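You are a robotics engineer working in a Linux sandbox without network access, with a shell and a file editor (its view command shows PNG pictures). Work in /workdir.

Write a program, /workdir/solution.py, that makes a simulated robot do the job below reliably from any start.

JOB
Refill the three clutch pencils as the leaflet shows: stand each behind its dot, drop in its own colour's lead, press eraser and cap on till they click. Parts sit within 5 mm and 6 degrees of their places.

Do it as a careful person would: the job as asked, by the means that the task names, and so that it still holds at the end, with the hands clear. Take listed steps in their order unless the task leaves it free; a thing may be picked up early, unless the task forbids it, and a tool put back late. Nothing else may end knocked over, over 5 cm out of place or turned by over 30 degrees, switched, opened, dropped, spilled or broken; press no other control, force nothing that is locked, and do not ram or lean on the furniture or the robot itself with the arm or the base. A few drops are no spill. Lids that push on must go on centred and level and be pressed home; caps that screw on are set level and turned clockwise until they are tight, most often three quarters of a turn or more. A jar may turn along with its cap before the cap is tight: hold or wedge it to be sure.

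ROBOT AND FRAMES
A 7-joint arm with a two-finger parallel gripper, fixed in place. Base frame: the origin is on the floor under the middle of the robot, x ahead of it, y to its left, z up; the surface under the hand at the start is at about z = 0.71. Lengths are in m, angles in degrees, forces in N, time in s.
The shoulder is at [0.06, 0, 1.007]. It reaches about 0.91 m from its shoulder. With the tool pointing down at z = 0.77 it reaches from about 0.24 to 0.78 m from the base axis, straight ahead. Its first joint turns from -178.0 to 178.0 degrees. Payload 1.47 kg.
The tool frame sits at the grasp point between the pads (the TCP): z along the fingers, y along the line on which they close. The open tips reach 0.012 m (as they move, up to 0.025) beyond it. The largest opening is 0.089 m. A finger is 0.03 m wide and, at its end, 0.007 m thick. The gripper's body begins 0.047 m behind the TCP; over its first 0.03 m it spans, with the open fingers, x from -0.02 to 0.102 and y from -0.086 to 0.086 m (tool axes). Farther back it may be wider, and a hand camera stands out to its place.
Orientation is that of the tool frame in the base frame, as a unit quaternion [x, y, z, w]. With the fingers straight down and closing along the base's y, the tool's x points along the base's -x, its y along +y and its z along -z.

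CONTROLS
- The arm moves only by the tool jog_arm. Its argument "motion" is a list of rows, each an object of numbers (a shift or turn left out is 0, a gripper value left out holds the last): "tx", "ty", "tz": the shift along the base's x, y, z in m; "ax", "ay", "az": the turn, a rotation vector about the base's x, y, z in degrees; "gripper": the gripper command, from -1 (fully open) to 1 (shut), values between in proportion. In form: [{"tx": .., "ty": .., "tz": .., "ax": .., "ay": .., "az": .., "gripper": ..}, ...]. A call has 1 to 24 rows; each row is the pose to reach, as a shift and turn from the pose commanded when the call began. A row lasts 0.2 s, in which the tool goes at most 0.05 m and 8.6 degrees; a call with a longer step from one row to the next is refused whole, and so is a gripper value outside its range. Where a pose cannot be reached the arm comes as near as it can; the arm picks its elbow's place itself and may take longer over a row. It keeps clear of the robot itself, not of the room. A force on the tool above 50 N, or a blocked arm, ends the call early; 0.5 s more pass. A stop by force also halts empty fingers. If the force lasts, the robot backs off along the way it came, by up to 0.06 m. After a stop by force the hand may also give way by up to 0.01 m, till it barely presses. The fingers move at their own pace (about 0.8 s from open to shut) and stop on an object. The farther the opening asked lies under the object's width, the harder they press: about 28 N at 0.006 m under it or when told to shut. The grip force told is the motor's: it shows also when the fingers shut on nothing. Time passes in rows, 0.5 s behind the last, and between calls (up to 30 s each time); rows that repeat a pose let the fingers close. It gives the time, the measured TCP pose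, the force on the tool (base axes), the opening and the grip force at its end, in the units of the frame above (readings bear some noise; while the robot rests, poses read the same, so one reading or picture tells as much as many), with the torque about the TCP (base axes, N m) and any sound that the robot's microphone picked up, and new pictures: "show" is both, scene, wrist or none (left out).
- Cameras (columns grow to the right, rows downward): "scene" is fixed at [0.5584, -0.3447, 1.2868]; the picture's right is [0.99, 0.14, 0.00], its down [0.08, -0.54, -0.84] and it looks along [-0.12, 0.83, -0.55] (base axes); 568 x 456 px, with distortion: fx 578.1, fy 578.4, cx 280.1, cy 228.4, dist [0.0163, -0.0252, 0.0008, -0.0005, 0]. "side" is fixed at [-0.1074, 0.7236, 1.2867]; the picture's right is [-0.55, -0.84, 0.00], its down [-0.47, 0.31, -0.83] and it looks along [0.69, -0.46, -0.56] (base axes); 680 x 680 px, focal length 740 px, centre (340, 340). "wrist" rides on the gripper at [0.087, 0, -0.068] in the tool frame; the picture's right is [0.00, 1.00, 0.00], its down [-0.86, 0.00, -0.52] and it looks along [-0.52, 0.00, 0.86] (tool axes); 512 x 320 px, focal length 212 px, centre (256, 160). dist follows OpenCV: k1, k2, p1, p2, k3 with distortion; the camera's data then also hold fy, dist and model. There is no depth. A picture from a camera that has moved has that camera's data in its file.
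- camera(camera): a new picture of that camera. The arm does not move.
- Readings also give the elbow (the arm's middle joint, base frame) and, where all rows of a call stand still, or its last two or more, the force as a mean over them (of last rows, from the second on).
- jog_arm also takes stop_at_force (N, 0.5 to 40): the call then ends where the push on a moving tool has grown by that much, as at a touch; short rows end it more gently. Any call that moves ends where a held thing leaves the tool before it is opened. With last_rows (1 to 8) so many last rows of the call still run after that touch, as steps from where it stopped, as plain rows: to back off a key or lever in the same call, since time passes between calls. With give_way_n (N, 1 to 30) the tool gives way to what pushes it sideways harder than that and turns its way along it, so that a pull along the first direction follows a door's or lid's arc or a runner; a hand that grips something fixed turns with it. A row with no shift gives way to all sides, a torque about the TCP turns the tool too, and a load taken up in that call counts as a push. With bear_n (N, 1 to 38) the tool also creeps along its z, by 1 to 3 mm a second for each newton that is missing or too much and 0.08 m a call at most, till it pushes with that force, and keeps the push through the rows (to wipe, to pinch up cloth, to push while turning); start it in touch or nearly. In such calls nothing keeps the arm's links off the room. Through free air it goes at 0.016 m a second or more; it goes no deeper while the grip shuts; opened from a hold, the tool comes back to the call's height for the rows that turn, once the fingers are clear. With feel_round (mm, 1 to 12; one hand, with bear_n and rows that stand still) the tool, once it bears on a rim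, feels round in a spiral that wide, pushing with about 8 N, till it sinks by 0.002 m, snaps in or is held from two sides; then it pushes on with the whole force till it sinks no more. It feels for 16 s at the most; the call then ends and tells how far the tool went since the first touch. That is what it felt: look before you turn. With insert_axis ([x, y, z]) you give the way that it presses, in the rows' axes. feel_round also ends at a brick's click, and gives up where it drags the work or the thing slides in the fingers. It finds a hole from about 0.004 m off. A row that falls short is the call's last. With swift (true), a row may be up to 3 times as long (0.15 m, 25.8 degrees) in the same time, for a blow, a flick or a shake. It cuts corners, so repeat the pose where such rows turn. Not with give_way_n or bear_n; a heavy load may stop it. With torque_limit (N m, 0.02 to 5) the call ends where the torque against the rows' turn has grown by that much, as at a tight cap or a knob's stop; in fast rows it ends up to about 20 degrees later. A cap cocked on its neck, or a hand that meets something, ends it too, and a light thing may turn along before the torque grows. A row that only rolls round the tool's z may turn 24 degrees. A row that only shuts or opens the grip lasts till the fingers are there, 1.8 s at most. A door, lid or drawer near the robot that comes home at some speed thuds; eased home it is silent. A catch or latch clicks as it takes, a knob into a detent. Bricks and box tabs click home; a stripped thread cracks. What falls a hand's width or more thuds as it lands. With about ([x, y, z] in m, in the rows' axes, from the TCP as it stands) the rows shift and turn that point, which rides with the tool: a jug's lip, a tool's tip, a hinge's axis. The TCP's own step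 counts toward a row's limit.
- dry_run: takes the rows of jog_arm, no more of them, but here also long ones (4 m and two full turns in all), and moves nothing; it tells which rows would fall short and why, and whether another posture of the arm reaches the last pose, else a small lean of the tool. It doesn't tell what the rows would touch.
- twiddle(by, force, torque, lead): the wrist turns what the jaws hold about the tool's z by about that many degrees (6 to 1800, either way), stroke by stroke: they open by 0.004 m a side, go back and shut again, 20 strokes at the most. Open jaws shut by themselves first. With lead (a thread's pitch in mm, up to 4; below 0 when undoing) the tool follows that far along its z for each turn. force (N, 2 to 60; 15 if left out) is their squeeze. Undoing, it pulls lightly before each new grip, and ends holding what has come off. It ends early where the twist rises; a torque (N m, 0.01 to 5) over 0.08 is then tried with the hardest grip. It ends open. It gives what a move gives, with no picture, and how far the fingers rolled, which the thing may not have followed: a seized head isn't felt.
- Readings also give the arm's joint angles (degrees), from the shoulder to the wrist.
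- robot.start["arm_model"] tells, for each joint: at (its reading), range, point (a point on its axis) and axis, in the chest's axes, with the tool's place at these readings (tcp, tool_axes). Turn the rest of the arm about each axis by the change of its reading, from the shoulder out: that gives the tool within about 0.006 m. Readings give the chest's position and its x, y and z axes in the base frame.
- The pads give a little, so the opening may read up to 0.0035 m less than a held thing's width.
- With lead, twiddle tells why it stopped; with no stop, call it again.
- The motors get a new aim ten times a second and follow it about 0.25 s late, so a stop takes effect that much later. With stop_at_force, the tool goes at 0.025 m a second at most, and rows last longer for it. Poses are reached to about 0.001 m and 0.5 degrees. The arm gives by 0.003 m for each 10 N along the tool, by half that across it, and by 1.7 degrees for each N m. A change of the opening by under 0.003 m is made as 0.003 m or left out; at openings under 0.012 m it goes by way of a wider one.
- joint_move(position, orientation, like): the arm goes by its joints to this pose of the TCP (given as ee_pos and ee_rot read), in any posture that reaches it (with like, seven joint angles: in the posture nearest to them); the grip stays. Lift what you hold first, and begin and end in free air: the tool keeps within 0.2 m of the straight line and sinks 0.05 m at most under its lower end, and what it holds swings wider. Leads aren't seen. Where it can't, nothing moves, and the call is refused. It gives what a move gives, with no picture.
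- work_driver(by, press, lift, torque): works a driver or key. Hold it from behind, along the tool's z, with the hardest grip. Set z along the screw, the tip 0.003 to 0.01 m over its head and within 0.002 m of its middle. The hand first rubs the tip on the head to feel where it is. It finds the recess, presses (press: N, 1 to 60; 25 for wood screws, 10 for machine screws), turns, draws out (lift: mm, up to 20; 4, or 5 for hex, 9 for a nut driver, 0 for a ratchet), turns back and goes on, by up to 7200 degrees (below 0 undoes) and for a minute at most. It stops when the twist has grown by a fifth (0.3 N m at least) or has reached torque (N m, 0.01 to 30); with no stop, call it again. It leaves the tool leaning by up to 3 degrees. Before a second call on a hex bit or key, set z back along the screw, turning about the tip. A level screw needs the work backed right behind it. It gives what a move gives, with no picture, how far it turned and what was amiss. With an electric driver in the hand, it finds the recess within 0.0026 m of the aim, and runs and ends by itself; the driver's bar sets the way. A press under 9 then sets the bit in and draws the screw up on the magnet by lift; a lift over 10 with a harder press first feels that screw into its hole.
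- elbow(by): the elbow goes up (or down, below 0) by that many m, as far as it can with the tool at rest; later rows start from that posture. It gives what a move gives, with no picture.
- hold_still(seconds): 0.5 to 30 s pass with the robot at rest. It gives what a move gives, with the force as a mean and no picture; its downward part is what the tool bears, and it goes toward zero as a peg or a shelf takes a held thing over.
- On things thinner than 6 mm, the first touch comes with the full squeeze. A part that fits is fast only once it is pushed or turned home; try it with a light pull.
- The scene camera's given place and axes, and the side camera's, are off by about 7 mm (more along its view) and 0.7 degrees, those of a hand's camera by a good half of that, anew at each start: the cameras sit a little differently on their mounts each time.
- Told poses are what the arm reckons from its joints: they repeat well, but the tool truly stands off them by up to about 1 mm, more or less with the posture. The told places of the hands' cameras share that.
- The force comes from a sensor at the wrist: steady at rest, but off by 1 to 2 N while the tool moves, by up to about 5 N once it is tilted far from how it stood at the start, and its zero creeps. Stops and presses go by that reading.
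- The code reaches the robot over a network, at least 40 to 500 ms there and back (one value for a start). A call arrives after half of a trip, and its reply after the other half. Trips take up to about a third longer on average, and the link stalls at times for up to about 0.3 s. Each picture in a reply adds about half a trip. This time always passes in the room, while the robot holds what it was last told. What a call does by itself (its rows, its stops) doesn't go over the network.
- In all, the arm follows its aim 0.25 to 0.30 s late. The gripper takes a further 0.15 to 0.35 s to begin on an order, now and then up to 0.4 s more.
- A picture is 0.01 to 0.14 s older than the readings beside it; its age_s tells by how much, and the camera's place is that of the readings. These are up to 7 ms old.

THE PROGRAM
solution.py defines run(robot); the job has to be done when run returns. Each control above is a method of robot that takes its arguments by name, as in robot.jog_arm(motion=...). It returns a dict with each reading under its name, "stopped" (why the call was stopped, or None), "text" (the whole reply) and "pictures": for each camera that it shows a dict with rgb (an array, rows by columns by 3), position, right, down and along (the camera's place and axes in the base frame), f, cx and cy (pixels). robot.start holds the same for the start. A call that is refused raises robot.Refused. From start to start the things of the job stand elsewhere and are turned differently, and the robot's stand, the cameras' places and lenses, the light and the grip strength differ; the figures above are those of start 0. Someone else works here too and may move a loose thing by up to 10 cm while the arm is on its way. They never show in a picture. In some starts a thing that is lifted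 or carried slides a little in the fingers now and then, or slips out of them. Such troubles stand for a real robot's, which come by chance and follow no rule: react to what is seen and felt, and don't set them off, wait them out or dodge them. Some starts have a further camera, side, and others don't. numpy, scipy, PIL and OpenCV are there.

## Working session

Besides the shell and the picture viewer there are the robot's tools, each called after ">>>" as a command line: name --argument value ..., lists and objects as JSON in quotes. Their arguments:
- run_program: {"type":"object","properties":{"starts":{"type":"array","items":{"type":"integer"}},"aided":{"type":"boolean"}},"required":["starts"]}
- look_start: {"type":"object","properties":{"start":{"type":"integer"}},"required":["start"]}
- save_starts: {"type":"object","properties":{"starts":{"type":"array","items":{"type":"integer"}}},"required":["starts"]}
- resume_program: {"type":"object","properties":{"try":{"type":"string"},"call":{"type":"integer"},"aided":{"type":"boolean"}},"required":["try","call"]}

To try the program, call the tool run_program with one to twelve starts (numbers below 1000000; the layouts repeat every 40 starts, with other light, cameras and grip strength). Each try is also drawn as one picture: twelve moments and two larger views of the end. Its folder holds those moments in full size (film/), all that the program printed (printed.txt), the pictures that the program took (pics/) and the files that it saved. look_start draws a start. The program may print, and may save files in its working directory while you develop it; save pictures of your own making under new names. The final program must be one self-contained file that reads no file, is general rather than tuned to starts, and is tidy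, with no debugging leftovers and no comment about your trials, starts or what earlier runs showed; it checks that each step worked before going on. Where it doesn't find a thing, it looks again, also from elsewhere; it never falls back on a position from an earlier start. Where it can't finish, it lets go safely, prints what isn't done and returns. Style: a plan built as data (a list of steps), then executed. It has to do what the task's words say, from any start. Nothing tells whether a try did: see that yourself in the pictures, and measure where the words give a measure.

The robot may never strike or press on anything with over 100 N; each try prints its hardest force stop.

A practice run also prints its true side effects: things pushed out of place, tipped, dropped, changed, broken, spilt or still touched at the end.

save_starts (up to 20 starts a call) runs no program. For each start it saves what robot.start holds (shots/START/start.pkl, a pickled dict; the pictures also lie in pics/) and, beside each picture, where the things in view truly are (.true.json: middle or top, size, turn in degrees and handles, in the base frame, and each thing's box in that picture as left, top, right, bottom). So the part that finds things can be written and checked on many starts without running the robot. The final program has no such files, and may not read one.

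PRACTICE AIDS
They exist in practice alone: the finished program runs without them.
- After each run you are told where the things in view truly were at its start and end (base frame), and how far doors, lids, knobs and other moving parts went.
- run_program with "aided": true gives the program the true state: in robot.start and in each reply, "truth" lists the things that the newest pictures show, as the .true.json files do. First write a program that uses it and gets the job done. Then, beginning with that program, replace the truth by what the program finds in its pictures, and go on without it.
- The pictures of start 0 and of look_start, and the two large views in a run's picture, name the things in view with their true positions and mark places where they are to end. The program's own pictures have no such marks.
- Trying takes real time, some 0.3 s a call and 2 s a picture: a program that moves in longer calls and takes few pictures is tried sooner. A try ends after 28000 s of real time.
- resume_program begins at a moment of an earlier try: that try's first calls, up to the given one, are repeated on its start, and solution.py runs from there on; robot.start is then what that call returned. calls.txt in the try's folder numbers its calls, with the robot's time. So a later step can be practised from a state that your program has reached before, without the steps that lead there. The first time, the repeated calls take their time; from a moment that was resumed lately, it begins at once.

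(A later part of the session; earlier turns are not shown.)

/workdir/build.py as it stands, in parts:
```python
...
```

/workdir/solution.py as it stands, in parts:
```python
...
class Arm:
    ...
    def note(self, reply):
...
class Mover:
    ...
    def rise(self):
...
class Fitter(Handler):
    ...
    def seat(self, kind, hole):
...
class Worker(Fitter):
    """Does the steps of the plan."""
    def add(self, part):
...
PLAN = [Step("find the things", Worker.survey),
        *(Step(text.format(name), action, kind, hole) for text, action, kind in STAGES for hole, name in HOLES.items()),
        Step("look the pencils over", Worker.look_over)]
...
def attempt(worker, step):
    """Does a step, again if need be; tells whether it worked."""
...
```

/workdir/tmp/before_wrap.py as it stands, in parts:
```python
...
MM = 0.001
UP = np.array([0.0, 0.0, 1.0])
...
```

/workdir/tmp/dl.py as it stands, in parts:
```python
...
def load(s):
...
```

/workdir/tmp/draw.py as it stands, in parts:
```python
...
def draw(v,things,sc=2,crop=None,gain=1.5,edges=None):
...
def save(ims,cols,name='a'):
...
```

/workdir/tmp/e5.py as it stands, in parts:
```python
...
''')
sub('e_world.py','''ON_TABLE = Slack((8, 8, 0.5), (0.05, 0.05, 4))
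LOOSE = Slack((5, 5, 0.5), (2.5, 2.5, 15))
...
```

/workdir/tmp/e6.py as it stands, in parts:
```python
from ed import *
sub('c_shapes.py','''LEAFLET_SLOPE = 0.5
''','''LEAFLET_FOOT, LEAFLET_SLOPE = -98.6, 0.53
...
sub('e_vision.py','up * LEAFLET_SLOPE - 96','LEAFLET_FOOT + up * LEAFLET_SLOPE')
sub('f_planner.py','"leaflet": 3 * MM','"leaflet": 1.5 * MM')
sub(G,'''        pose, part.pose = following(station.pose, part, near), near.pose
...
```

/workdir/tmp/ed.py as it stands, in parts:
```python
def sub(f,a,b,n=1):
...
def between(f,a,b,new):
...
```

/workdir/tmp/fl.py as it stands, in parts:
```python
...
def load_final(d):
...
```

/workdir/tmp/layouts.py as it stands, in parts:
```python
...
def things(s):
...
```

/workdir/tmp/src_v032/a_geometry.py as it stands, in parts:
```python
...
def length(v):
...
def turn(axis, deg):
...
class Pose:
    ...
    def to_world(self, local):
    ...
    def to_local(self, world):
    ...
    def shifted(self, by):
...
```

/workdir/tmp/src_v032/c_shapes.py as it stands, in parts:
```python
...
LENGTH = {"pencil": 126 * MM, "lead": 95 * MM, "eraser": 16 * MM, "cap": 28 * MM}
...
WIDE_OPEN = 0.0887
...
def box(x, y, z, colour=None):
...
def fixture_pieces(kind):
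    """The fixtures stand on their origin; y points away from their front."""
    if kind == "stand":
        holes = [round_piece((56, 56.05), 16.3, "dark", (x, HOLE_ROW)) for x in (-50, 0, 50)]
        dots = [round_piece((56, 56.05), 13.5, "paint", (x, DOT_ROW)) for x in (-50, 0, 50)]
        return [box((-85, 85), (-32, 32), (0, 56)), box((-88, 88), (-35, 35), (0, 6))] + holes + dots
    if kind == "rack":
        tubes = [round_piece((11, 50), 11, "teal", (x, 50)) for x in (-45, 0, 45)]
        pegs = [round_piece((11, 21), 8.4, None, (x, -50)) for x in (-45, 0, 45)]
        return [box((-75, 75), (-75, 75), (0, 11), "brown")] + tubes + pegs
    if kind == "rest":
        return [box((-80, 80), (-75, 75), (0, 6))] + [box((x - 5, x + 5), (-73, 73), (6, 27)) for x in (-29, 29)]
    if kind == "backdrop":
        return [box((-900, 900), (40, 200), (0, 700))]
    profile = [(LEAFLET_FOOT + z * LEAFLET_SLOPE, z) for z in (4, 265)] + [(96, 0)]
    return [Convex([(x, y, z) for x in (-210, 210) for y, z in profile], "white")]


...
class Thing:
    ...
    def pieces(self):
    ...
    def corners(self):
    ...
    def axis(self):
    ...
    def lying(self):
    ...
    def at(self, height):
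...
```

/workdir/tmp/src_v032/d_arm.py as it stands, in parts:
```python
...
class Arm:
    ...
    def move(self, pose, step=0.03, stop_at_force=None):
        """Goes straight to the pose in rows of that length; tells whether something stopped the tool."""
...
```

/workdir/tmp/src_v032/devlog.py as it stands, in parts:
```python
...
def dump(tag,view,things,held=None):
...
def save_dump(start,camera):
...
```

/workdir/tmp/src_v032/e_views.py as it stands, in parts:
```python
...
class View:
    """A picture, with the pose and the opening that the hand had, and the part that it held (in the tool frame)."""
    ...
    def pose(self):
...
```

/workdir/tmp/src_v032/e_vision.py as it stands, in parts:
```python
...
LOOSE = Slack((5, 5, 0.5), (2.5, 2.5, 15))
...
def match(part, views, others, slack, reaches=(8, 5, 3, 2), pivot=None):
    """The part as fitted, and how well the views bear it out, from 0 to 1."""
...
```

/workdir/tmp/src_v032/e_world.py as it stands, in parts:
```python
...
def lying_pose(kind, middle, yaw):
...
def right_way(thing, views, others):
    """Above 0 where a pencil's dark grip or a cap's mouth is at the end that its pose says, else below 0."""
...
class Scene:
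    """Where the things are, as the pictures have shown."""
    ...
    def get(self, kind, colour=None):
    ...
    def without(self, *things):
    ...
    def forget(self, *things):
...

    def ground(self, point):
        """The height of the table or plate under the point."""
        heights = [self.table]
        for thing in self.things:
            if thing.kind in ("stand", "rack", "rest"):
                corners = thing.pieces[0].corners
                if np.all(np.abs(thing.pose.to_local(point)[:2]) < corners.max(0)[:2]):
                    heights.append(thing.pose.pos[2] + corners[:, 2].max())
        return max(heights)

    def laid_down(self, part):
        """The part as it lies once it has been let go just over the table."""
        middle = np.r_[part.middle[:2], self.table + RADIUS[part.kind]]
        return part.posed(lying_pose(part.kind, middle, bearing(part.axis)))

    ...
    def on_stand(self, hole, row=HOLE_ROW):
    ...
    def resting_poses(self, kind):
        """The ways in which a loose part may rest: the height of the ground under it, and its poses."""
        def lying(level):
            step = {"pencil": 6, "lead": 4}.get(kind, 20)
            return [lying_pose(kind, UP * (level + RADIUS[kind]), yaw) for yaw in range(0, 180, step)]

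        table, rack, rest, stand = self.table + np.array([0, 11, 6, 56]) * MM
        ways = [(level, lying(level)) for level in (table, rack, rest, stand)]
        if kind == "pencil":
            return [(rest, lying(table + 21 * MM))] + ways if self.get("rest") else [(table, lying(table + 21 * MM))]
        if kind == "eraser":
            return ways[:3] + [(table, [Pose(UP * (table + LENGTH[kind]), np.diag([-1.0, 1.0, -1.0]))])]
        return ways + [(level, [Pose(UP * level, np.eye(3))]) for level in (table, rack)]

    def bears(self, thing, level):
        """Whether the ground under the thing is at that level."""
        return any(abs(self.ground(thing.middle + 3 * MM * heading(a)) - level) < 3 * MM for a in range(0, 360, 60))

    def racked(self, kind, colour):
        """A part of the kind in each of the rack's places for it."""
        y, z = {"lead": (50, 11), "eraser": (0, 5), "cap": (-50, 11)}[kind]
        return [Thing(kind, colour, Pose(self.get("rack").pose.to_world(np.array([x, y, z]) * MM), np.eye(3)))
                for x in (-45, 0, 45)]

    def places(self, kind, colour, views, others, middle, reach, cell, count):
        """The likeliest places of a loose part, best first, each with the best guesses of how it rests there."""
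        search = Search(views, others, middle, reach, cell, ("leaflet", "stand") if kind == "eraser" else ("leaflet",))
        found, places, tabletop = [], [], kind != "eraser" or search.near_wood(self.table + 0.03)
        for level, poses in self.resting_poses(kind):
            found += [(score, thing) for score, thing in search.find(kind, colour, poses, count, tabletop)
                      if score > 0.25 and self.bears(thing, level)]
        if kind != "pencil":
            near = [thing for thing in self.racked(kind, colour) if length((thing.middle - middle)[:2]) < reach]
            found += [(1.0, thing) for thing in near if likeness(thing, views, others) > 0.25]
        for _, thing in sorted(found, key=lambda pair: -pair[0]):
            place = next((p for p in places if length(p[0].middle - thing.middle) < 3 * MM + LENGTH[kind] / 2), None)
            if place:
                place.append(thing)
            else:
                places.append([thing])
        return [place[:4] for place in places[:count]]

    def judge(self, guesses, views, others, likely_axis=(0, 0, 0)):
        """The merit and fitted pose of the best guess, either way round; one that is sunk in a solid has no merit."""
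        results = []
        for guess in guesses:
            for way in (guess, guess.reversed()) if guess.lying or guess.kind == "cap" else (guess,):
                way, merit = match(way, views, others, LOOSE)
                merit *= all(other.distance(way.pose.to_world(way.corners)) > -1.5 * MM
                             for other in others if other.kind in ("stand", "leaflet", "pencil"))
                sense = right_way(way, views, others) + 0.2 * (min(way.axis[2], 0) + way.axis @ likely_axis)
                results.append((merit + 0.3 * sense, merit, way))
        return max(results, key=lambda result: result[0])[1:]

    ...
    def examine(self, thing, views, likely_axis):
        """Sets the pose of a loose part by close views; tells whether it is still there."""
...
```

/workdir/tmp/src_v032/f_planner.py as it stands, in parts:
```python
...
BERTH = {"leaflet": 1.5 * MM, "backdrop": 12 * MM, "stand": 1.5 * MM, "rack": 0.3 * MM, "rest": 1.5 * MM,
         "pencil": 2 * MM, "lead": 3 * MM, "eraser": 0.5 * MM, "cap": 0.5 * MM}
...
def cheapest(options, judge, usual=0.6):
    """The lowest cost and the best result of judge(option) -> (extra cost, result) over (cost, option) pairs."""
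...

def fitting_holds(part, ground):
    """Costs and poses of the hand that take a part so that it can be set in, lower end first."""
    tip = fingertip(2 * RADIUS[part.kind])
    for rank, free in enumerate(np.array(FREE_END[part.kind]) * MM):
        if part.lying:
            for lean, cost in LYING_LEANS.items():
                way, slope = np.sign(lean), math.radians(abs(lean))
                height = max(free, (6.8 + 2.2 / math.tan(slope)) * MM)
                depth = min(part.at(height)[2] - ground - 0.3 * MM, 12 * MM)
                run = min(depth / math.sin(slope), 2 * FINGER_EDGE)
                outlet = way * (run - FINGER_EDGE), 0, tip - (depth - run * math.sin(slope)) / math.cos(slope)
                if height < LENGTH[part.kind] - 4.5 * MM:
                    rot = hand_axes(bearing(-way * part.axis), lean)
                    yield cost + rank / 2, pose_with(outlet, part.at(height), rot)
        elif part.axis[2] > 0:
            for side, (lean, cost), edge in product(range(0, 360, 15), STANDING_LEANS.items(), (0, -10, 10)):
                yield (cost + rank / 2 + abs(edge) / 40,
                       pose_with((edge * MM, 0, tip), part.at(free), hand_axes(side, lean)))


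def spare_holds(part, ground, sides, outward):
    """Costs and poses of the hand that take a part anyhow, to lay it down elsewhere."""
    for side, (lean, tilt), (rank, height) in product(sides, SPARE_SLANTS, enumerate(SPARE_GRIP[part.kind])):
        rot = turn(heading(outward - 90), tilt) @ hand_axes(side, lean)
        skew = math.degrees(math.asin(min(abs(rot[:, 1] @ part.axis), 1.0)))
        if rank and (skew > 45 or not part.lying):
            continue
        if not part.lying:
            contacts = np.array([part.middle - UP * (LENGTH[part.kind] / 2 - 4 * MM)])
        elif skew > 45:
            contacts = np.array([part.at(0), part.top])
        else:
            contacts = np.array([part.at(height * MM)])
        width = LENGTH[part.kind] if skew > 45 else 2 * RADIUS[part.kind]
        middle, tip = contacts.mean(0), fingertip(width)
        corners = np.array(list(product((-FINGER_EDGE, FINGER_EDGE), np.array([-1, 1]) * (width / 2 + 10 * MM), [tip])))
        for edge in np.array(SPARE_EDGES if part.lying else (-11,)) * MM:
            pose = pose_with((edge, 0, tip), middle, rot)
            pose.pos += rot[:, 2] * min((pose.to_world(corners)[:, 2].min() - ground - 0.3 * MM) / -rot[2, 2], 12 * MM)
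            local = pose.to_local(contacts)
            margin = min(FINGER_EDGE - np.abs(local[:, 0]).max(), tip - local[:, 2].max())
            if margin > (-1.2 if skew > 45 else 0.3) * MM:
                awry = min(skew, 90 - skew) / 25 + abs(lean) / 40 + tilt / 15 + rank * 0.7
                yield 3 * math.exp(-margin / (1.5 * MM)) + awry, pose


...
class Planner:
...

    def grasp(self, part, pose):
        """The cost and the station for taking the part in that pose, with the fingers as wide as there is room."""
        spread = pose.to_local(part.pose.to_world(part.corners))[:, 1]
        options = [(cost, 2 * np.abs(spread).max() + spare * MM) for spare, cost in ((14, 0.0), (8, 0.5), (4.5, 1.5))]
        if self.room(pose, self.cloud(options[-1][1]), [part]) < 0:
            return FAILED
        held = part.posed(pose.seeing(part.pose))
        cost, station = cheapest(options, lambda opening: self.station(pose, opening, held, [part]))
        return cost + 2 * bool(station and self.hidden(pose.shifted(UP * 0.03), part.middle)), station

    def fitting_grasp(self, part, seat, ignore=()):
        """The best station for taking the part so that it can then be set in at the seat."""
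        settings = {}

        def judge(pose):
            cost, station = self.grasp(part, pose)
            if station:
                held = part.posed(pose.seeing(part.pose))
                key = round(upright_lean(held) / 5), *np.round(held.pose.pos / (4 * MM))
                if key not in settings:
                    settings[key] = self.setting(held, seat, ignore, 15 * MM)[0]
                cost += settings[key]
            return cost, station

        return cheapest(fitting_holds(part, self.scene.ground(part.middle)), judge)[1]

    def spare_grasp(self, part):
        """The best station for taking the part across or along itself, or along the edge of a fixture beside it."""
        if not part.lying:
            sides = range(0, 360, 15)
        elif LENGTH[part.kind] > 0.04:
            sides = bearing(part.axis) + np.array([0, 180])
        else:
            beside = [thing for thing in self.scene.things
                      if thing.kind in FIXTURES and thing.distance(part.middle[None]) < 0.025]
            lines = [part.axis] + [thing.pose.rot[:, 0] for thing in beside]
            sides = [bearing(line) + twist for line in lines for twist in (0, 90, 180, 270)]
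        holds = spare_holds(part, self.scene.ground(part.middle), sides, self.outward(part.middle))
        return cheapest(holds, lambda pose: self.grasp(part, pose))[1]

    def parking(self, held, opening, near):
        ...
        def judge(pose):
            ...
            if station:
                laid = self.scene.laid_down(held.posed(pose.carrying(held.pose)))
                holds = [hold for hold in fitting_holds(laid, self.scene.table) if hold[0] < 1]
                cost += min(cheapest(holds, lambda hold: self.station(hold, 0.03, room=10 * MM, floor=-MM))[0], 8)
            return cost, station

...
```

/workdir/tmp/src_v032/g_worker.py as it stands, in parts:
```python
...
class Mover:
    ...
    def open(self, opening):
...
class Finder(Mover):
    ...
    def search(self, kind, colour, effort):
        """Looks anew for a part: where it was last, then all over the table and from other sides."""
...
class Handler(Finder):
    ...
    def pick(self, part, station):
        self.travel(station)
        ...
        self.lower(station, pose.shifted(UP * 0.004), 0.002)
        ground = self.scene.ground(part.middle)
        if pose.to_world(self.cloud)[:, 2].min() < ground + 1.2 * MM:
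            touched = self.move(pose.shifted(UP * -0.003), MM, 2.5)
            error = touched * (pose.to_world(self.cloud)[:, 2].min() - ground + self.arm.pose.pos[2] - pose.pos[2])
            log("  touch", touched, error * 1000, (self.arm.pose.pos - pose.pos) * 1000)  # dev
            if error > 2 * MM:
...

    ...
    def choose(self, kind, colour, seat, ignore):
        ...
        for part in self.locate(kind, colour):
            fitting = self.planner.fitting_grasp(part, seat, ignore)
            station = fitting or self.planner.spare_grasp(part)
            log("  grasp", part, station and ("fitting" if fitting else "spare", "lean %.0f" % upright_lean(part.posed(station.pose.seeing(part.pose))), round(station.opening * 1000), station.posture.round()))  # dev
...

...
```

```bash
cd /workdir/tmp && cat > t150.py <<'E'
from fl import *
w,P=load_final('032_start150'); sc=w.scene; cam=w.camera
sc.things=[t for t in sc.things if t.kind not in('pencil','lead','eraser')]
for h in range(3): sc.things.append(Thing('pencil',sc.dots[h],Pose(sc.on_stand(h)-UP*.044,np.eye(3))))
ims=[]
for pos,pairs in (((.611,.0855),(59,78,98,107,128)),((.184,.4925),(76,96,100,105,126,150))):
    for i in pairs:
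        views=[View(cam,P[k][1],P[k][2],WIDE_OPEN) for k in (i,i+1)]
        e=Thing('eraser',None,lying_pose('eraser',np.r_[pos,sc.ground(np.r_[pos,0])+.004],70)); sc.things.append(e)
        ok=sc.examine(e,views,np.zeros(3)); 
        m=match(e,views,sc.without(e),LOOSE)[1]
        f=ok and w.planner.fitting_grasp(e,sc.on_stand(0)+UP*.076,[t for t in sc.things if t.kind=='pencil'][:1]); s=ok and w.planner.spare_grasp(e)
        print(i,ok,'%.2f'%m,e.middle*1000,e.axis.round(2),bool(f),bool(s))
        if i in pairs[:2]:
            for v in views: ims+=[draw(v,[],6,(e.middle,190)),draw(v,[e,sc.get('rest')],6,(e.middle,190))]
        sc.forget(e)
save(ims,4)
E
python3 t150.py
```

```text
59 False 0.26 [611.   85.5 713.6] [0.3 0.9 0. ] False False
78 False 0.26 [611.   85.5 713.6] [0.3 0.9 0. ] False False
98 False 0.26 [611.   85.5 713.6] [0.3 0.9 0. ] False False
107 False 0.25 [611.   85.5 713.6] [0.3 0.9 0. ] False False
128 False 0.27 [611.   85.5 713.6] [0.3 0.9 0. ] False False
76 True 0.69 [183.2 492.1 720.7] [-0.9  0.5  0.1] False False
96 True 0.70 [183.2 492.4 720.7] [-0.9  0.4  0. ] False False
100 True 0.71 [183.1 492.2 720.7] [-0.9  0.5  0. ] False False
105 True 0.70 [183.  492.  720.5] [-0.9  0.5  0. ] False False
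126 True 0.70 [183.1 492.3 720.9] [-0.9  0.5  0. ] False False
150 True 0.69 [183.1 492.1 720.6] [-0.9  0.5  0.1] False False
```

View /workdir/tmp/a.png

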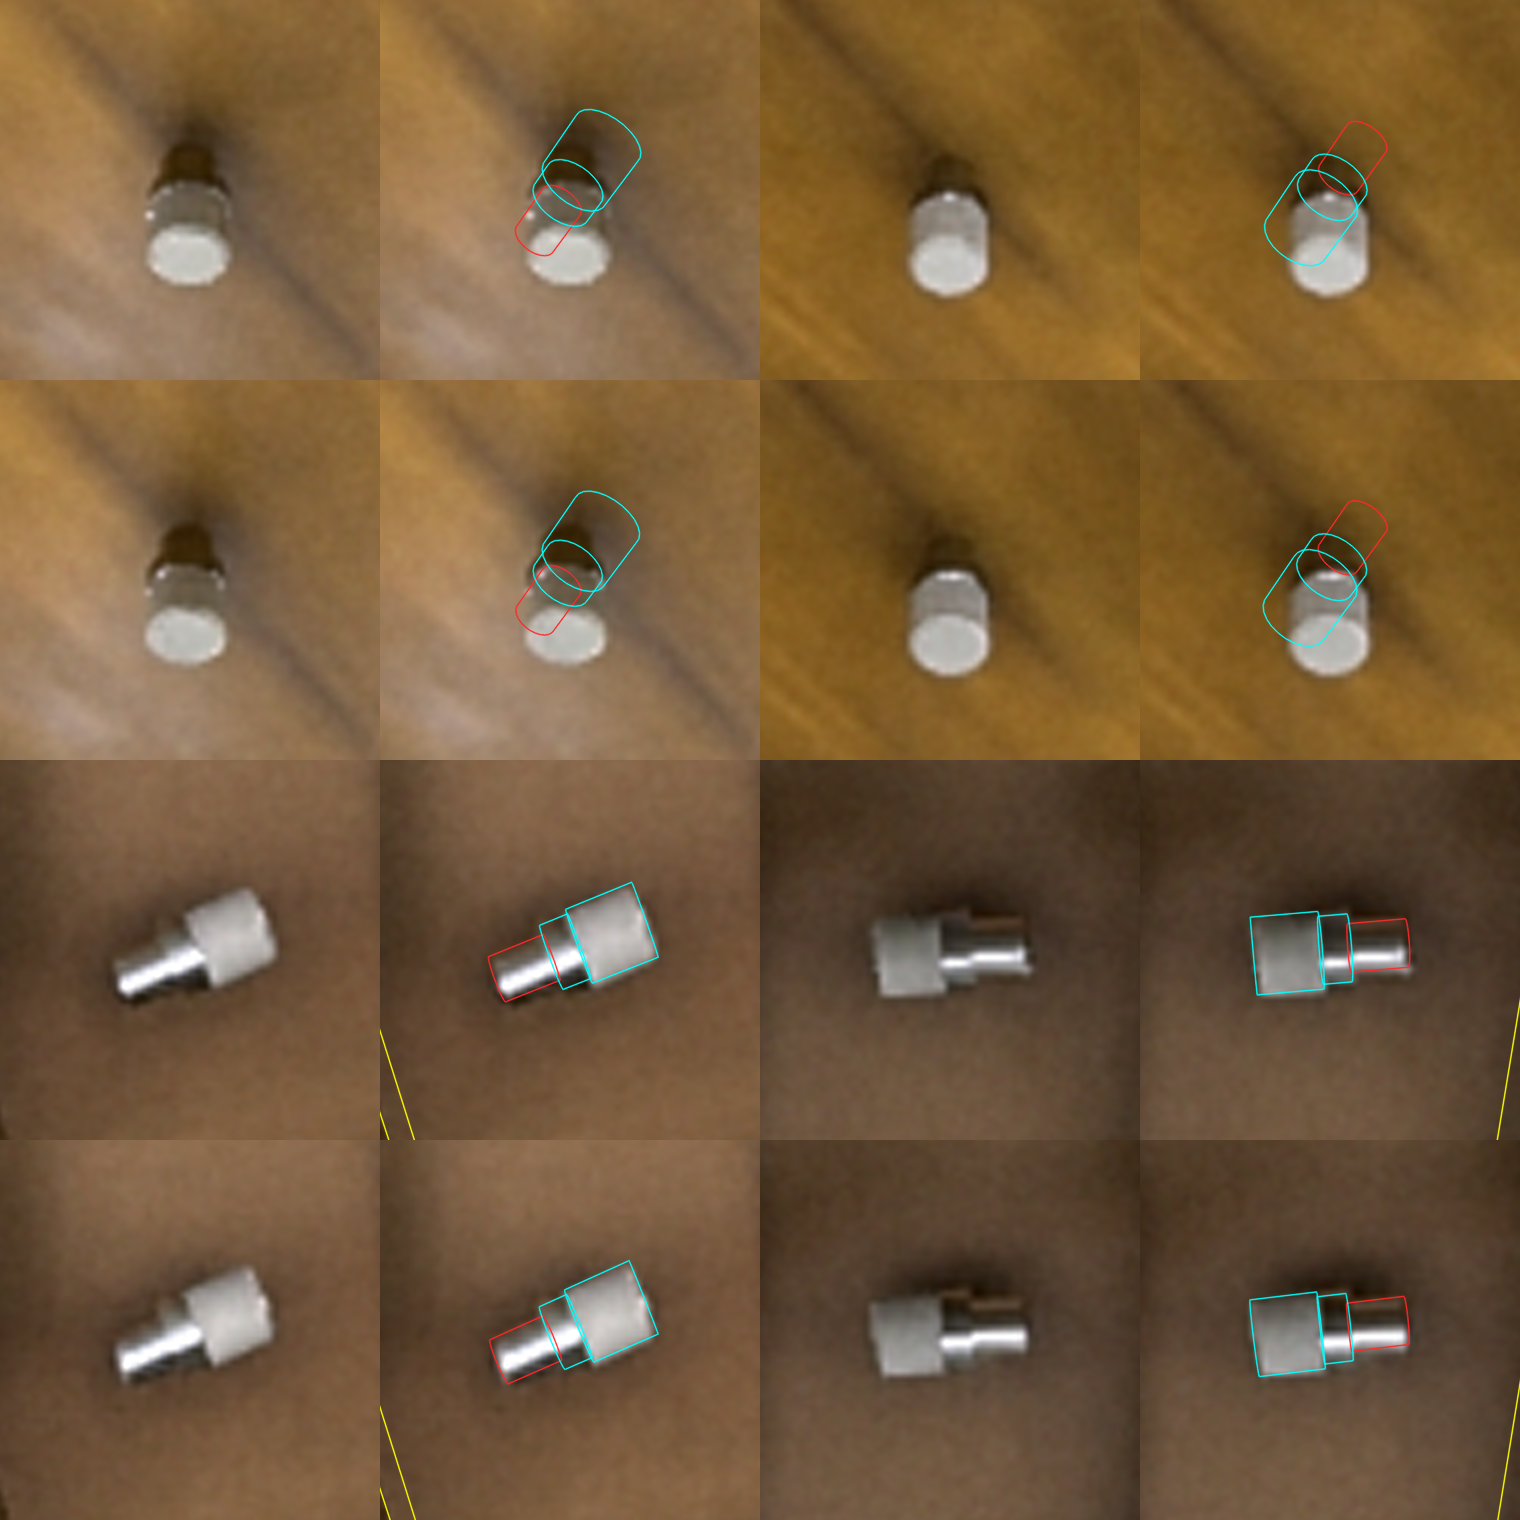

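```bash
cd /workdir && cat tmp/cover.py && python3 - <<'E'
import sys; sys.path.insert(0,'tmp')
from ed import *
W,P='e_world.py','f_planner.py'
sub('c_shapes.py','''[box((-80, 80), (-75, 75), (0, 6))] + [box((x - 5, x + 5), (-73, 73), (6, 27)) for x in (-29, 29)]''','''[box((-80, 80), (-75, 75), (0, 8))] + [box((x - 5, x + 5), (-73, 73), (8, 27)) for x in (-29, 29)]''')
between(W,'    def ground(self, point):','    def laid_down(','''    def support(self, point):
        """The fixture whose plate is under the point, or None."""
        return next((thing for thing in self.things if thing.kind in ("stand", "rack", "rest")
                     and np.all(np.abs(thing.pose.to_local(point)) < [*thing.pieces[0].corners.max(0)[:2], np.inf])), None)

    def ground(self, point):
        """The height of the table or plate under the point."""
        under = self.support(point)
        return under.pose.pos[2] + under.pieces[0].corners[:, 2].max() if under else self.table

''')
sub(W,'''        return next((thing for thing in self.things if thing.kind in ("stand", "rack", "rest")
                     and np.all(np.abs(thing.pose.to_local(point)) < [*thing.pieces[0].corners.max(0)[:2], np.inf])), None)
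''','''        for thing in filter(None, map(self.get, ("stand", "rack", "rest"))):
            if np.all(np.abs(thing.pose.to_local(point)[:2]) < thing.pieces[0].corners.max(0)[:2]):
                return thing
        return None
''')
between(W,'        table, rack, rest, stand = self.table','    def bears(','''        table, rack, rest, stand = self.table + np.array([0, 11, 8, 56]) * MM
        ways = [(level, lying(level)) for level in (table, rack, rest, stand)]
        if kind == "pencil":
            return [(rest, lying(table + 21 * MM))] + ways if self.get("rest") else [(table, lying(table + 21 * MM))]
        upright = [(level, [Pose(UP * level, np.eye(3))]) for level in (table, rack, rest)]
        if kind == "eraser":
            on_head = [(level, [Pose(UP * (level + LENGTH[kind]), turn((0, 1, 0), 180))]) for level, _ in upright]
            return ways[:3] + upright + on_head
        return ways + upright

''')
sub(W,'''return [place[:4] for place in places[:count]]''','''return [place[:5] for place in places[:count]]''')
sub(P,'''    def grasp(self, part, pose):''','''    def lowest_grip(self, part):
        """How low the fingertips may be set beside the part."""
        under = self.scene.support(part.middle)
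        return self.scene.ground(part.middle) + (BERTH[under.kind] if under else 0.3 * MM)

    def grasp(self, part, pose):''')
sub(P,'def fitting_holds(part, ground):','def fitting_holds(part, floor):')
sub(P,'depth = min(part.at(height)[2] - ground - 0.3 * MM, 12 * MM)','depth = min(part.at(height)[2] - floor, 12 * MM)')
sub(P,'def spare_holds(part, ground, sides, outward):','def spare_holds(part, floor, sides, outward):')
sub(P,'[:, 2].min() - ground - 0.3 * MM) / -rot[2, 2]','[:, 2].min() - floor) / -rot[2, 2]')
sub(P,'cheapest(fitting_holds(part, self.scene.ground(part.middle)), judge)','cheapest(fitting_holds(part, self.lowest_grip(part)), judge)')
sub(P,'spare_holds(part, self.scene.ground(part.middle), sides','spare_holds(part, self.lowest_grip(part), sides')
sub(P,'fitting_holds(laid, self.scene.table)','fitting_holds(laid, self.lowest_grip(laid))')
sub(G,'''        ground = self.scene.ground(part.middle)
        if pose.to_world(self.cloud)[:, 2].min() < ground + 1.2 * MM:
            touched = self.move(pose.shifted(UP * -0.003), MM, 2.5)
            error = touched * (pose.to_world(self.cloud)[:, 2].min() - ground + self.arm.pose.pos[2] - pose.pos[2])
''','''        ground, tips = self.scene.ground(part.middle), pose.to_world(self.cloud)[:, 2].min()
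        if tips < self.planner.lowest_grip(part) + 0.9 * MM:
            touched = self.move(pose.shifted(UP * (ground - tips - 2.7 * MM)), MM, 2.5)
            error = touched * (tips - ground + self.arm.pose.pos[2] - pose.pos[2])
''')
E
cd tmp && python3 t150.py
```

```text
from dl import *
import time
rng=np.random.default_rng(1)
RUNS=sys.argv[1:] or ['123','125','131','134']
res={}
for s in RUNS:
    st,cam,D=load(s)
    r=[r for r in D if sum(t.kind=='pencil' and not t.lying for t in r['things'])==3 and not any(t.kind=='lead' for t in r['things'])][0]
    sc=Scene(); base=[t for t in r['things'] if t.kind not in('eraser',)]; sc.things=base; sc.table=sc.get('stand').pose.pos[2]
    pl=Planner(st,cam,sc)
    for fx in ('leaflet','stand','rack','rest'):
      F=sc.get(fx)
      for kind in ('eraser','cap'):
        n=0
        while n<4:
            b=F.bounds; side=2 if fx=='leaflet' else rng.integers(4); ax=side//2; sg=-1 if side%2==0 else 1
            p=rng.uniform(b[0]*.9,b[1]*.9); p[ax]=b[(sg+1)//2][ax]+sg*.02; p[2]=RADIUS[kind]
            out=F.pose.rot[:,ax]*sg
            yaw=bearing(out)+90+(rng.choice([0,180])+rng.normal(0,5) if n%2 else rng.uniform(0,360))
            t=Thing(kind,'pink' if kind=='cap' else None,lying_pose(kind,F.pose.to_world(p),yaw))
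            dense=np.vstack([np.linspace(t.corners[:-24],t.corners[24:],6).reshape(-1,3),t.corners]) if 0 else t.corners
            for _ in range(40):
                d=F.distance(t.pose.to_world(dense))
                if d<.0004: break
                t.pose=t.pose.shifted(-out*max(d*.9,.0002))
            if min(o.distance(t.pose.to_world(dense)) for o in base if o is not F)<.001 or length(t.middle[:2]-(.06,0))>.78: continue
            n+=1; sc.things=base+[t]; t0=time.time(); g=pl.spare_grasp(t)
            res.setdefault((fx,kind,'along' if n%2==0 else 'any'),[]).append((bool(g),time.time()-t0))
            if not g and os.environ.get('W'): print(s,fx,kind,'side',side,F.pose.to_local(t.middle)*1000,round(wrap(yaw-bearing(out))))
for k,v in res.items(): print(k,sum(x[0] for x in v),'/',len(v),'t %.1f max %.1f'%(np.mean([x[1] for x in v]),max(x[1] for x in v)))
59 True 0.50 [610.8  86.3 717.3] [-0. -0.  1.] True True
78 True 0.48 [610.7  86.3 717.2] [-0. -0.  1.] True True
98 True 0.47 [610.7  86.3 717.1] [-0. -0.  1.] True True
107 True 0.45 [610.6  86.2 717.3] [-0. -0.  1.] True True
128 True 0.49 [610.6  86.4 717.4] [ 0. -0.  1.] True True
76 True 0.71 [183.4 492.1 721.7] [-0.9  0.4  0. ] False True
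96 True 0.71 [183.4 492.4 721.6] [-0.9  0.4  0. ] False True
100 True 0.72 [183.2 492.3 721.6] [-0.9  0.4 -0. ] False True
105 True 0.71 [183.2 492.2 721.7] [-0.9  0.4 -0. ] False True
126 True 0.71 [183.3 492.2 722.1] [-0.9  0.4 -0. ] False True
150 True 0.69 [183.3 492.3 721.8] [-0.9  0.4  0. ] False True
```

```bash
cd /workdir/tmp && cat > treg.py <<'E'
from dl import *
import re,os,time
n=bad=0
for d in sorted(glob.glob('/workdir/runs/0[23]*'))[::-1]:
    if not os.path.exists(d+'/dump.pkl') or os.path.basename(d)<'026': continue
    st,cam,D=load(os.path.basename(d)); idx=[]
    for l in open(d+'/log.txt'):
        w=l.split()
        if w[1]=='view': idx.append(int(w[2]))
        elif w[1]=='examine' and w[3]=='eraser':
            m=re.search(r'eraser ([\d.]+) \[(.*?)\] yaw (\S+) z (\S+)',l); merit=float(m[1]); p=np.array(m[2].split(),float)/1000
            idx=[i for i in idx[-2:] if D[i]['tag']=='shoot_from']; sc=Scene(); sc.things=list(D[idx[-1]]['things']); sc.table=sc.get('stand').pose.pos[2]
            e=min((t for t in sc.things if t.kind=='eraser'),key=lambda t:length(t.middle-p))
            ok=sc.examine(e,[D[i]['view'] for i in idx],e.axis*0); n+=1
            if ok!=(merit>.45) or ok and (length(e.middle-p)>.0007 or abs(e.axis[2]-float(m[4]))>.2):
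                print(os.path.basename(d),w[0],'old',merit,p*1000,m[4],'new',ok,e.middle*1000,e.axis[2].round(2),flush=True)
            idx=[]
        elif w[1] not in '.!': idx=[]
print(n)
E
(timeout 570 python3 treg.py > treg.out 2>&1 &) ; sed -i "s/^        Search.near_wood=lambda s,h:True; a=.*/        a=''/; s/print(os.path.basename(d),kind,eff,.*/print(os.path.basename(d),eff,b,flush=True)/; s/F=lambda J:.*/F=lambda J:' '.join('%.2f(%.0f,%.0f,%.0f)%s'%(m,*t.middle*1000,'' if t.lying else '^' if t.axis[2]>0 else 'v') for m,t in J)/" tmask.py; timeout 560 python3 tmask.py; sleep 100; cat treg.out
```

```text
031_start193 0 0.61(358,129,715) 0.45(382,119,715) 0.45(368,127,715)
031_start193 1 0.70(636,104,716) 0.57(732,298,719)^ 0.45(588,255,726)
031_start193 0 0.53(590,257,730)^ 0.52(692,297,726) 0.41(660,328,726)
031_start193 1 0.68(732,299,718)^ 0.56(582,259,730)^ 0.43(996,549,715) 0.42(653,330,730)^
031_start193 2 0.70(732,300,718)^ 0.41(623,360,730)^ 0.40(655,329,730)^
031_start127 0 0.70(364,314,719)^ 0.49(546,155,730)v 0.45(625,225,726) 0.45(589,256,730)v
029_start136 0 0.59(519,493,714) 0.50(693,225,729)^
029_start135 0 0.50(224,454,714) 0.49(-117,685,714) 0.42(692,297,729)^
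029_start135 1 0.67(542,346,714) 0.40(757,228,729)^
029_start131 0 
029_start131 1 0.79(588,305,714) 0.61(578,69,729)^ 0.49(682,108,729)^ 0.48(656,140,725)
029_start125 0 0.66(609,348,714)
029_start125 0 0.58(579,445,714) 0.41(728,264,729)^
029_start125 0 0.44(729,264,729)^
029_start125 1 0.41(722,264,729)^
029_start125 2 0.41(727,264,725) 0.40(618,220,729)^
029_start123 0 0.66(622,324,714) 0.41(969,325,718)^
029_start123 1 0.54(617,45,729)^ 0.48(625,323,717)^ 0.41(98,926,714) 0.40(649,148,729)^
029_start123 0 0.44(289,740,714) 0.44(88,760,714) 0.40(64,763,714)
029_start123 1 0.52(626,324,718)^ 0.45(615,44,729)^
029_start123 2 0.53(616,43,729)^ 0.41(650,150,729)v 0.40(683,117,729)^
029_start122 0 
029_start122 1 0.67(494,376,715) 0.60(624,228,729)^
028_start153 0 0.65(732,301,718)^
028_start152 0 0.75(563,296,715) 0.47(687,229,730)v
028_start152 0 0.78(504,304,715) 0.41(653,260,729)^
027_start119 0 0.70(461,182,714) 0.56(477,223,729)^
027_start117 0 0.75(556,-47,714) 0.44(586,187,725)
027_start114 0 0.60(797,181,715)
027_start113 0 0.60(732,300,717)^
027_start113 1 0.64(732,300,717)^ 0.57(582,258,728)^
027_start113 2 0.65(582,258,728)^ 0.62(733,301,717)^ 0.53(686,300,728)^ 0.41(653,329,729)^
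026_start105 0 
026_start105 1 0.66(498,119,714)
026_start103 0 0.62(580,-62,714) 0.41(362,402,726)^
025_start99 0 0.69(650,28,713) 0.46(925,206,713) 0.46(910,182,713)
025_start101 0 0.52(615,83,714)
022_start92 0 0.41(447,179,729)v
022_start92 1 
022_start92 2 
022_start91 0 
022_start91 1 0.73(526,271,714) 0.57(577,69,729)^ 0.44(682,105,729)^
021_start87 0 0.70(647,115,714) 0.40(588,256,729)^
020_start85 0 0.67(546,338,714)
020_start82 0 0.74(480,374,714)
031_start127 947.0 old 0.43 [362.2 314.8 719.3] -1.00 new True [363.1 314.4 718.6] 1.0
029_start136 440.9 old 0.47 [602.  128.5 714. ] -0.03 new True [602.1 126.4 716.7] 0.99
029_start125 611.9 old 0.53 [706.7 330.9 716.9] -1.00 new True [707.2 329.8 714.2] -0.0
029_start125 920.0 old 0.32 [1034.2  246.6  718. ] -1.00 new True [1017.9  216.7  713.9] 0.0
029_start125 941.6 old 0.6 [613.4 471.6 714.6] -0.00 new False [618.  464.5 714. ] -0.0
029_start125 969.8 old 0.62 [604.4 485.2 714.7] -0.01 new False [613.4 471.6 714.6] -0.0
029_start125 997.1 old 0.61 [663.9 397.5 714.6] -0.01 new False [658.  405.6 714. ] -0.0
029_start125 1101.5 old 0.66 [593.8 500.7 714.6] 0.00 new False [604.4 485.2 714.7] -0.01
029_start125 1130.9 old 0.66 [583.9 515.3 714.9] 0.01 new False [593.8 500.7 714.6] 0.0
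029_start125 1162.3 old 0.65 [663.6 397.7 715.2] -0.01 new False [663.9 397.5 714.6] -0.01
029_start125 1192.1 old 0.64 [654.  411.8 714.6] -0.00 new False [647.1 422.8 714.2] -0.0
029_start125 1219.9 old 0.57 [639.3 433.3 714.7] 0.01 new False [638.8 435.  714.3] 0.01
029_start125 1341.4 old 0.63 [572.2 532.2 714.4] 0.00 new False [583.9 515.3 714.9] 0.01
029_start125 1373.0 old 0.61 [582.4 517.2 714.5] 0.00 new False [583.9 515.3 714.9] 0.01
029_start125 1402.8 old 0.74 [663.8 397.7 715.6] -0.01 new False [663.6 397.7 715.2] -0.01
029_start125 1432.7 old 0.71 [654.  411.8 714.9] 0.00 new False [654.  411.8 714.6] -0.0
029_start125 1462.4 old 0.61 [638.7 434.2 714.8] -0.00 new False [639.3 433.3 714.7] 0.01
029_start125 1490.3 old 0.78 [645.2 424.8 714.1] -0.00 new False [644.1 426.1 718.1] -1.0
029_start123 609.6 old 0.57 [512.  197.  713.7] 0.00 new False [512.8 197.3 713.7] -0.0
029_start123 651.5 old 0.57 [512.  197.2 713.7] 0.00 new False [512.  197.  713.7] 0.0
029_start123 793.3 old 0.59 [512.2 197.6 713.7] -0.00 new False [512.  197.2 713.7] 0.0
029_start123 867.2 old 0.51 [512.2 197.6 713.7] -0.00 new False [512.2 197.6 713.7] -0.0
029_start123 973.2 old 0.6 [513.2 197.9 713.7] -0.00 new False [512.2 197.6 713.7] -0.0
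029_start123 1221.8 old 0.53 [513.4 197.9 713.7] 0.00 new False [513.2 197.9 713.7] -0.0
029_start123 1271.8 old 0.58 [615.3 355.  717.7] -1.00 new True [621.7 324.2 714.7] -0.01
029_start123 1372.1 old 0.56 [514.6 198.4 713.7] -0.00 new False [513.4 197.9 713.7] 0.0
029_start123 1421.9 old 0.61 [615.1 353.5 717.7] -0.99 new False [615.3 355.  717.7] -1.0
028_start153 869.1 old 0.59 [731.9 301.3 718.5] -1.00 new True [731.9 301.9 716.6] 1.0
027_start113 1157.0 old 0.57 [621.3 493.1 713.6] 0.00 new False [645.  460.8 717.7] -1.0
027_start113 1188.1 old 0.64 [612.3 505.8 714. ] -0.00 new False [621.3 493.1 713.6] 0.0
027_start113 1218.9 old 0.66 [612.5 505.5 714.3] -0.00 new False [612.3 505.8 714. ] -0.0
027_start113 1251.0 old 0.61 [610.1 508.3 714.6] -0.00 new False [612.5 505.5 714.3] -0.0
027_start113 1283.7 old 0.63 [592.2 531.9 714.2] 0.00 new False [610.1 508.3 714.6] -0.0
027_start113 1317.8 old 0.63 [588.6 536.7 713.7] 0.00 new False [592.2 531.9 714.2] 0.0
296
```

```bash
cd /workdir && python3 - <<'E'
import sys; sys.path.insert(0,'tmp')
from ed import *
W,P='e_world.py','f_planner.py'
between(W,'        upright = [(level, [Pose(UP * level','    def bears(','''        upright = [(level, [Pose(UP * level, np.eye(3))]) for level in (table, rack)]
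        if kind == "eraser":
            return ways[:3] + upright[:1] + [(table, [Pose(UP * (table + LENGTH[kind]), turn((0, 1, 0), 180))])]
        return ways + upright

''')
sub(W,'''                sense = right_way(way, views, others) + 0.2 * (min(way.axis[2], 0) + way.axis @ likely_axis)
''','''                rare = way.axis[2] < -0.6 or self.balances(way)
                sense = right_way(way, views, others) + 0.2 * (way.axis @ likely_axis - rare)
''')
sub(W,'''    def racked(self, kind, colour):''','''    def balances(self, part):
        """Whether it is an eraser that stands on the bare table; pictures hardly tell on which end."""
        return part.kind == "eraser" and not part.lying and not self.support(part.middle)

    def racked(self, kind, colour):''')
sub(G,'''            fitting = self.planner.fitting_grasp(part, seat, ignore)
''','''            fitting = not self.scene.balances(part) and self.planner.fitting_grasp(part, seat, ignore)
''')
E
cd tmp; sed -i "s/            if ok!=(merit>.45)/            if os.path.basename(d)[-3:] in ('123','125','113') and not ok: idx=[]; continue\n            if ok!=(merit>.45)/" treg.py; (timeout 570 python3 treg.py > treg.out 2>&1 &) ; python3 t150.py; timeout 500 python3 tmask.py | grep '\^\|)v'; sleep 60; cat treg.out
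```

```text
59 True 0.50 [610.8  86.3 717.3] [-0. -0.  1.] True True
78 True 0.48 [610.7  86.3 717.2] [-0. -0.  1.] True True
98 True 0.47 [610.7  86.3 717.1] [-0. -0.  1.] True True
107 True 0.45 [610.6  86.2 717.3] [-0. -0.  1.] True True
128 True 0.49 [610.6  86.4 717.4] [ 0. -0.  1.] True True
76 True 0.71 [183.4 492.1 721.7] [-0.9  0.4  0. ] False True
96 True 0.71 [183.4 492.4 721.6] [-0.9  0.4  0. ] False True
100 True 0.72 [183.2 492.3 721.6] [-0.9  0.4 -0. ] False True
105 True 0.71 [183.2 492.2 721.7] [-0.9  0.4 -0. ] False True
126 True 0.71 [183.3 492.2 722.1] [-0.9  0.4 -0. ] False True
150 True 0.69 [183.3 492.3 721.8] [-0.9  0.4  0. ] False True
031_start193 1 0.70(636,104,716) 0.60(732,300,719)v 0.45(588,255,726)
031_start193 1 0.68(732,299,718)^ 0.43(996,549,715)
031_start193 2 0.70(732,300,718)^
031_start127 0 0.70(364,314,719)^ 0.45(625,225,726)
029_start123 1 0.48(625,323,717)^ 0.42(722,88,725) 0.41(98,926,714)
029_start123 1 0.55(626,325,718)v
029_start123 2 0.48(626,322,717)^ 0.47(686,116,725)
028_start153 0 0.65(732,301,718)^
027_start113 0 0.60(732,300,717)^
027_start113 1 0.64(732,300,717)^
027_start113 2 0.67(732,301,718)v
031_start127 947.0 old 0.43 [362.2 314.8 719.3] -1.00 new True [363.1 314.4 718.6] 1.0
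029_start125 611.9 old 0.53 [706.7 330.9 716.9] -1.00 new True [707.2 329.8 714.2] -0.0
029_start125 920.0 old 0.32 [1034.2  246.6  718. ] -1.00 new True [1017.9  216.7  713.9] 0.0
029_start123 1271.8 old 0.58 [615.3 355.  717.7] -1.00 new True [621.7 324.2 714.7] -0.01
027_start113 906.4 old 0.35 [732.7 300.8 717.7] -1.00 new True [732.  301.  717.6] -1.0
027_start113 1025.3 old 0.36 [732.3 301.  717.7] -1.00 new True [731.8 301.  717.6] -1.0
027_start113 1128.9 old 0.33 [732.  300.9 717.6] -1.00 new True [732.  301.2 717.5] -1.0
296
```

```bash
cd /workdir && python3 build.py dev && ls exp && sed -n 1,60p exp/$(ls -t exp | head -1) | cut -c1-200 | head -5; tail -40 runs/030_start133/solution.py
```

```text
2018 lines
__pycache__
base.py
e1.py
e10.py
e11.py
e2.py
e3.py
e4.py
e5.py
e6.py
e7.py
e8.py
e9.py
lib.py
rec1.py
import sys,pickle,time; sys.path.insert(0,'/workdir/src')
from f_planner import *
np.set_printoptions(suppress=True,precision=1,linewidth=200)
LOG=open('log.txt','w')
def log(*a): print(*a,file=LOG,flush=True)
    try:  # dev
        execute(worker, undone)  # dev
    finally:  # dev
        log("END cpu %.0f" % time.process_time()); save_dump(robot.start, worker.camera)  # dev
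def execute(worker, undone):  # dev
    for step in PLAN:
        if any(failed.hole in (None, step.hole) for failed in undone) or not attempt(worker, step):
            undone.append(step)
    worker.tidy_up()
    print("Not done: " + "; ".join(step.text for step in undone) if undone else "All three pencils are refilled.")


def execute(worker, undone):
    global SPARE_EDGES, SPARE_SLANTS, SPARE_GRIP
    attempt(worker, PLAN[0])
    normal = SPARE_EDGES, SPARE_SLANTS, SPARE_GRIP
    tests = [("len", (-14,), [(5, 0)], 12.5), ("len", (-16,), [(0, 0)], 12.5), ("len", (16,), [(0, 0)], 12.5), ("len", (14,), [(9, 0)], 12.5),
             ("len", (15,), [(0, 0)], 12.5), ("x", (14, -14), [(0, 0)], 3), ("x", (14, -14), [(0, 0)], 7.5)]
    for way, edges, slants, grip in tests:
        try:
            part = next(worker.locate("eraser", None))
            if part is not worker.parked:
                worker.pick(part, worker.planner.spare_grasp(part) if part.lying else worker.planner.fitting_grasp(part, worker.seat("pencil", 1) + UP * .1))
                worker.park()
                part = next(worker.locate("eraser", None))
            SPARE_EDGES, SPARE_SLANTS, SPARE_GRIP = edges, slants, {"eraser": (grip,)}
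            sides = bearing(part.axis) + np.array([0, 180]) + 90 * (way == "len")
            holds = [h for h in spare_holds(part, worker.scene.table, sides, 0) if way == "len" or abs(h[1].to_local(part.top)[0]) > .016]
            st = cheapest(holds, lambda pose: worker.planner.grasp(part, pose))[1]
            SPARE_EDGES, SPARE_SLANTS, SPARE_GRIP = normal
            if not st:
                print(way, edges, "none"); continue
            p0 = part.middle
            worker.pick(part, st)
            op = worker.arm.opening
            worker.park()
            print(way, edges, slants, grip, "ok %.1f" % (op * 1000))
        except Trouble as t:
            print(way, edges, slants, grip, t, p0 * 1000)
            worker.tidy_up()
```

>>> run_program --starts '[150]'

```text
start 150: the program ran to its end; ended at 1090 s after 466 calls; force stops 0; side effects: none; picture: runs/033_start150/film.png
truly, at the start (base frame, m): pencil stand middle [0.378, 0.375, 0.738], turned -47.0 degrees; clutch pencil middle [0.192, 0.502, 0.738], turned 146.0 degrees; colour lead middle [0.647, 0.243, 0.769], turned -49.0 degrees; clutch pencil middle [0.219, 0.542, 0.738], turned 146.0 degrees; colour lead middle [0.587, 0.31, 0.769], turned -49.0 degrees; clutch pencil middle [0.165, 0.462, 0.738], turned 146.0 degrees; colour lead middle [0.617, 0.276, 0.769], turned -49.0 degrees; eraser plug middle [0.548, 0.339, 0.714], turned -30.0 degrees; push cap middle [0.571, 0.177, 0.735], turned -49.0 degrees; eraser plug middle [0.486, 0.408, 0.714], turned -65.0 degrees; push cap middle [0.542, 0.211, 0.735], turned -49.0 degrees; eraser plug middle [0.497, 0.291, 0.714], turned 125.0 degrees; push cap middle [0.512, 0.245, 0.735], turned -49.0 degrees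; pencil rest middle [0.19, 0.503, 0.723], turned -34.0 degrees; pencil leaflet middle [0.583, 0.557, 0.843], turned -47.0 degrees; eraser middle [0.226, 0.693, 0.716], turned -30.0 degrees
truly, at the end (base frame, m): pencil stand middle [0.378, 0.375, 0.738], turned -47.0 degrees; clutch pencil middle [0.349, 0.416, 0.785], turned 106.0 degrees; colour lead middle [0.349, 0.415, 0.781], turned -97.0 degrees; clutch pencil middle [0.384, 0.378, 0.785], turned -1.0 degrees; colour lead middle [0.383, 0.378, 0.781], turned -42.0 degrees; clutch pencil middle [0.419, 0.342, 0.785], turned 0.0 degrees; colour lead middle [0.418, 0.341, 0.781], turned -42.0 degrees; eraser plug middle [0.349, 0.415, 0.85], turned 9.0 degrees; push cap middle [0.349, 0.415, 0.848], turned -108.0 degrees; eraser plug middle [0.418, 0.342, 0.85], turned -76.0 degrees; push cap middle [0.383, 0.378, 0.848], turned -138.0 degrees; eraser plug middle [0.383, 0.378, 0.85], turned -7.0 degrees; push cap middle [0.418, 0.342, 0.848], turned -153.0 degrees; pencil leaflet middle [0.583, 0.557, 0.843], turned -47.0 degrees; refill rack middle [0.579, 0.243, 0.735], turned -49.0 degrees; pencil rest middle [0.19, 0.503, 0.723], turned -34.0 degrees
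truly, parts that move: top grey drawer slides from 0 (shut) to 400 (open) mm: 0 at the start, 0 to 0 on the way, 0 at the end; remote volume down button slides from 0 (shut) to 2 (open) mm: -0 at the start, -0 to -0 on the way, -0 at the end
All three pencils are refilled.
```

```bash
cd /workdir && python3 build.py dev && cat >> solution.py <<'E'


def run(robot):
    start = pickle.load(open('/workdir/runs/033_start150/dump.pkl', 'rb'))[0]
    class R:
        def __getattr__(s, k): return start if k == 'start' else getattr(robot, k)
    worker = Worker(R())
    worker.arm.note(robot.hold_still(seconds=1.0))
    try:
        worker.rise()
        sc = worker.scene
        fl = sc.find_loose
        sc.find_loose = lambda kind, *a: None if kind == 'pencil' else fl(kind, *a)
        fp = sc.find_parts
        sc.find_parts = lambda kind, *a: None if kind == 'lead' else fp(kind, *a)
        def add_rest():
            sc.things.append(Thing('rest', None, Pose(np.array([.1878, .5029, sc.table]), turn(UP, -34))))
            for h in range(3):
                worker.pencils[h] = Thing('pencil', sc.dots[h], Pose(worker.seat('pencil', h), np.eye(3))); worker.add(worker.pencils[h])
            worker.add(Thing('eraser', None, Pose(worker.seat('eraser', 1), np.eye(3))))
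        sc.add_rest = add_rest
        sc.get_real = sc.get
        worker.planner.obstacles = (lambda o: lambda: o() + ([Thing('pencil', 'pink', Pose(worker.seat('pencil', h), np.eye(3))) for h in range(3)] if sc.get('stand') and not worker.pencils else []))(worker.planner.obstacles)
        attempt(worker, PLAN[0])
        for step in PLAN[8:]:
            print(step.text, attempt(worker, step))
    finally:
        save_dump(start, worker.camera)
E
sed -n '335,346p' runs/032_start150/calls.txt
```

```text
2018 lines
335 798.1 s hold_still
336 799.7 s jog_arm
337 801.4 s jog_arm
338 804.3 s joint_move
339 807.1 s jog_arm
340 813.3 s jog_arm
341 814.4 s jog_arm
342 816.3 s jog_arm
343 818.0 s jog_arm
344 821.8 s joint_move
345 827.0 s jog_arm
346 828.1 s jog_arm
```

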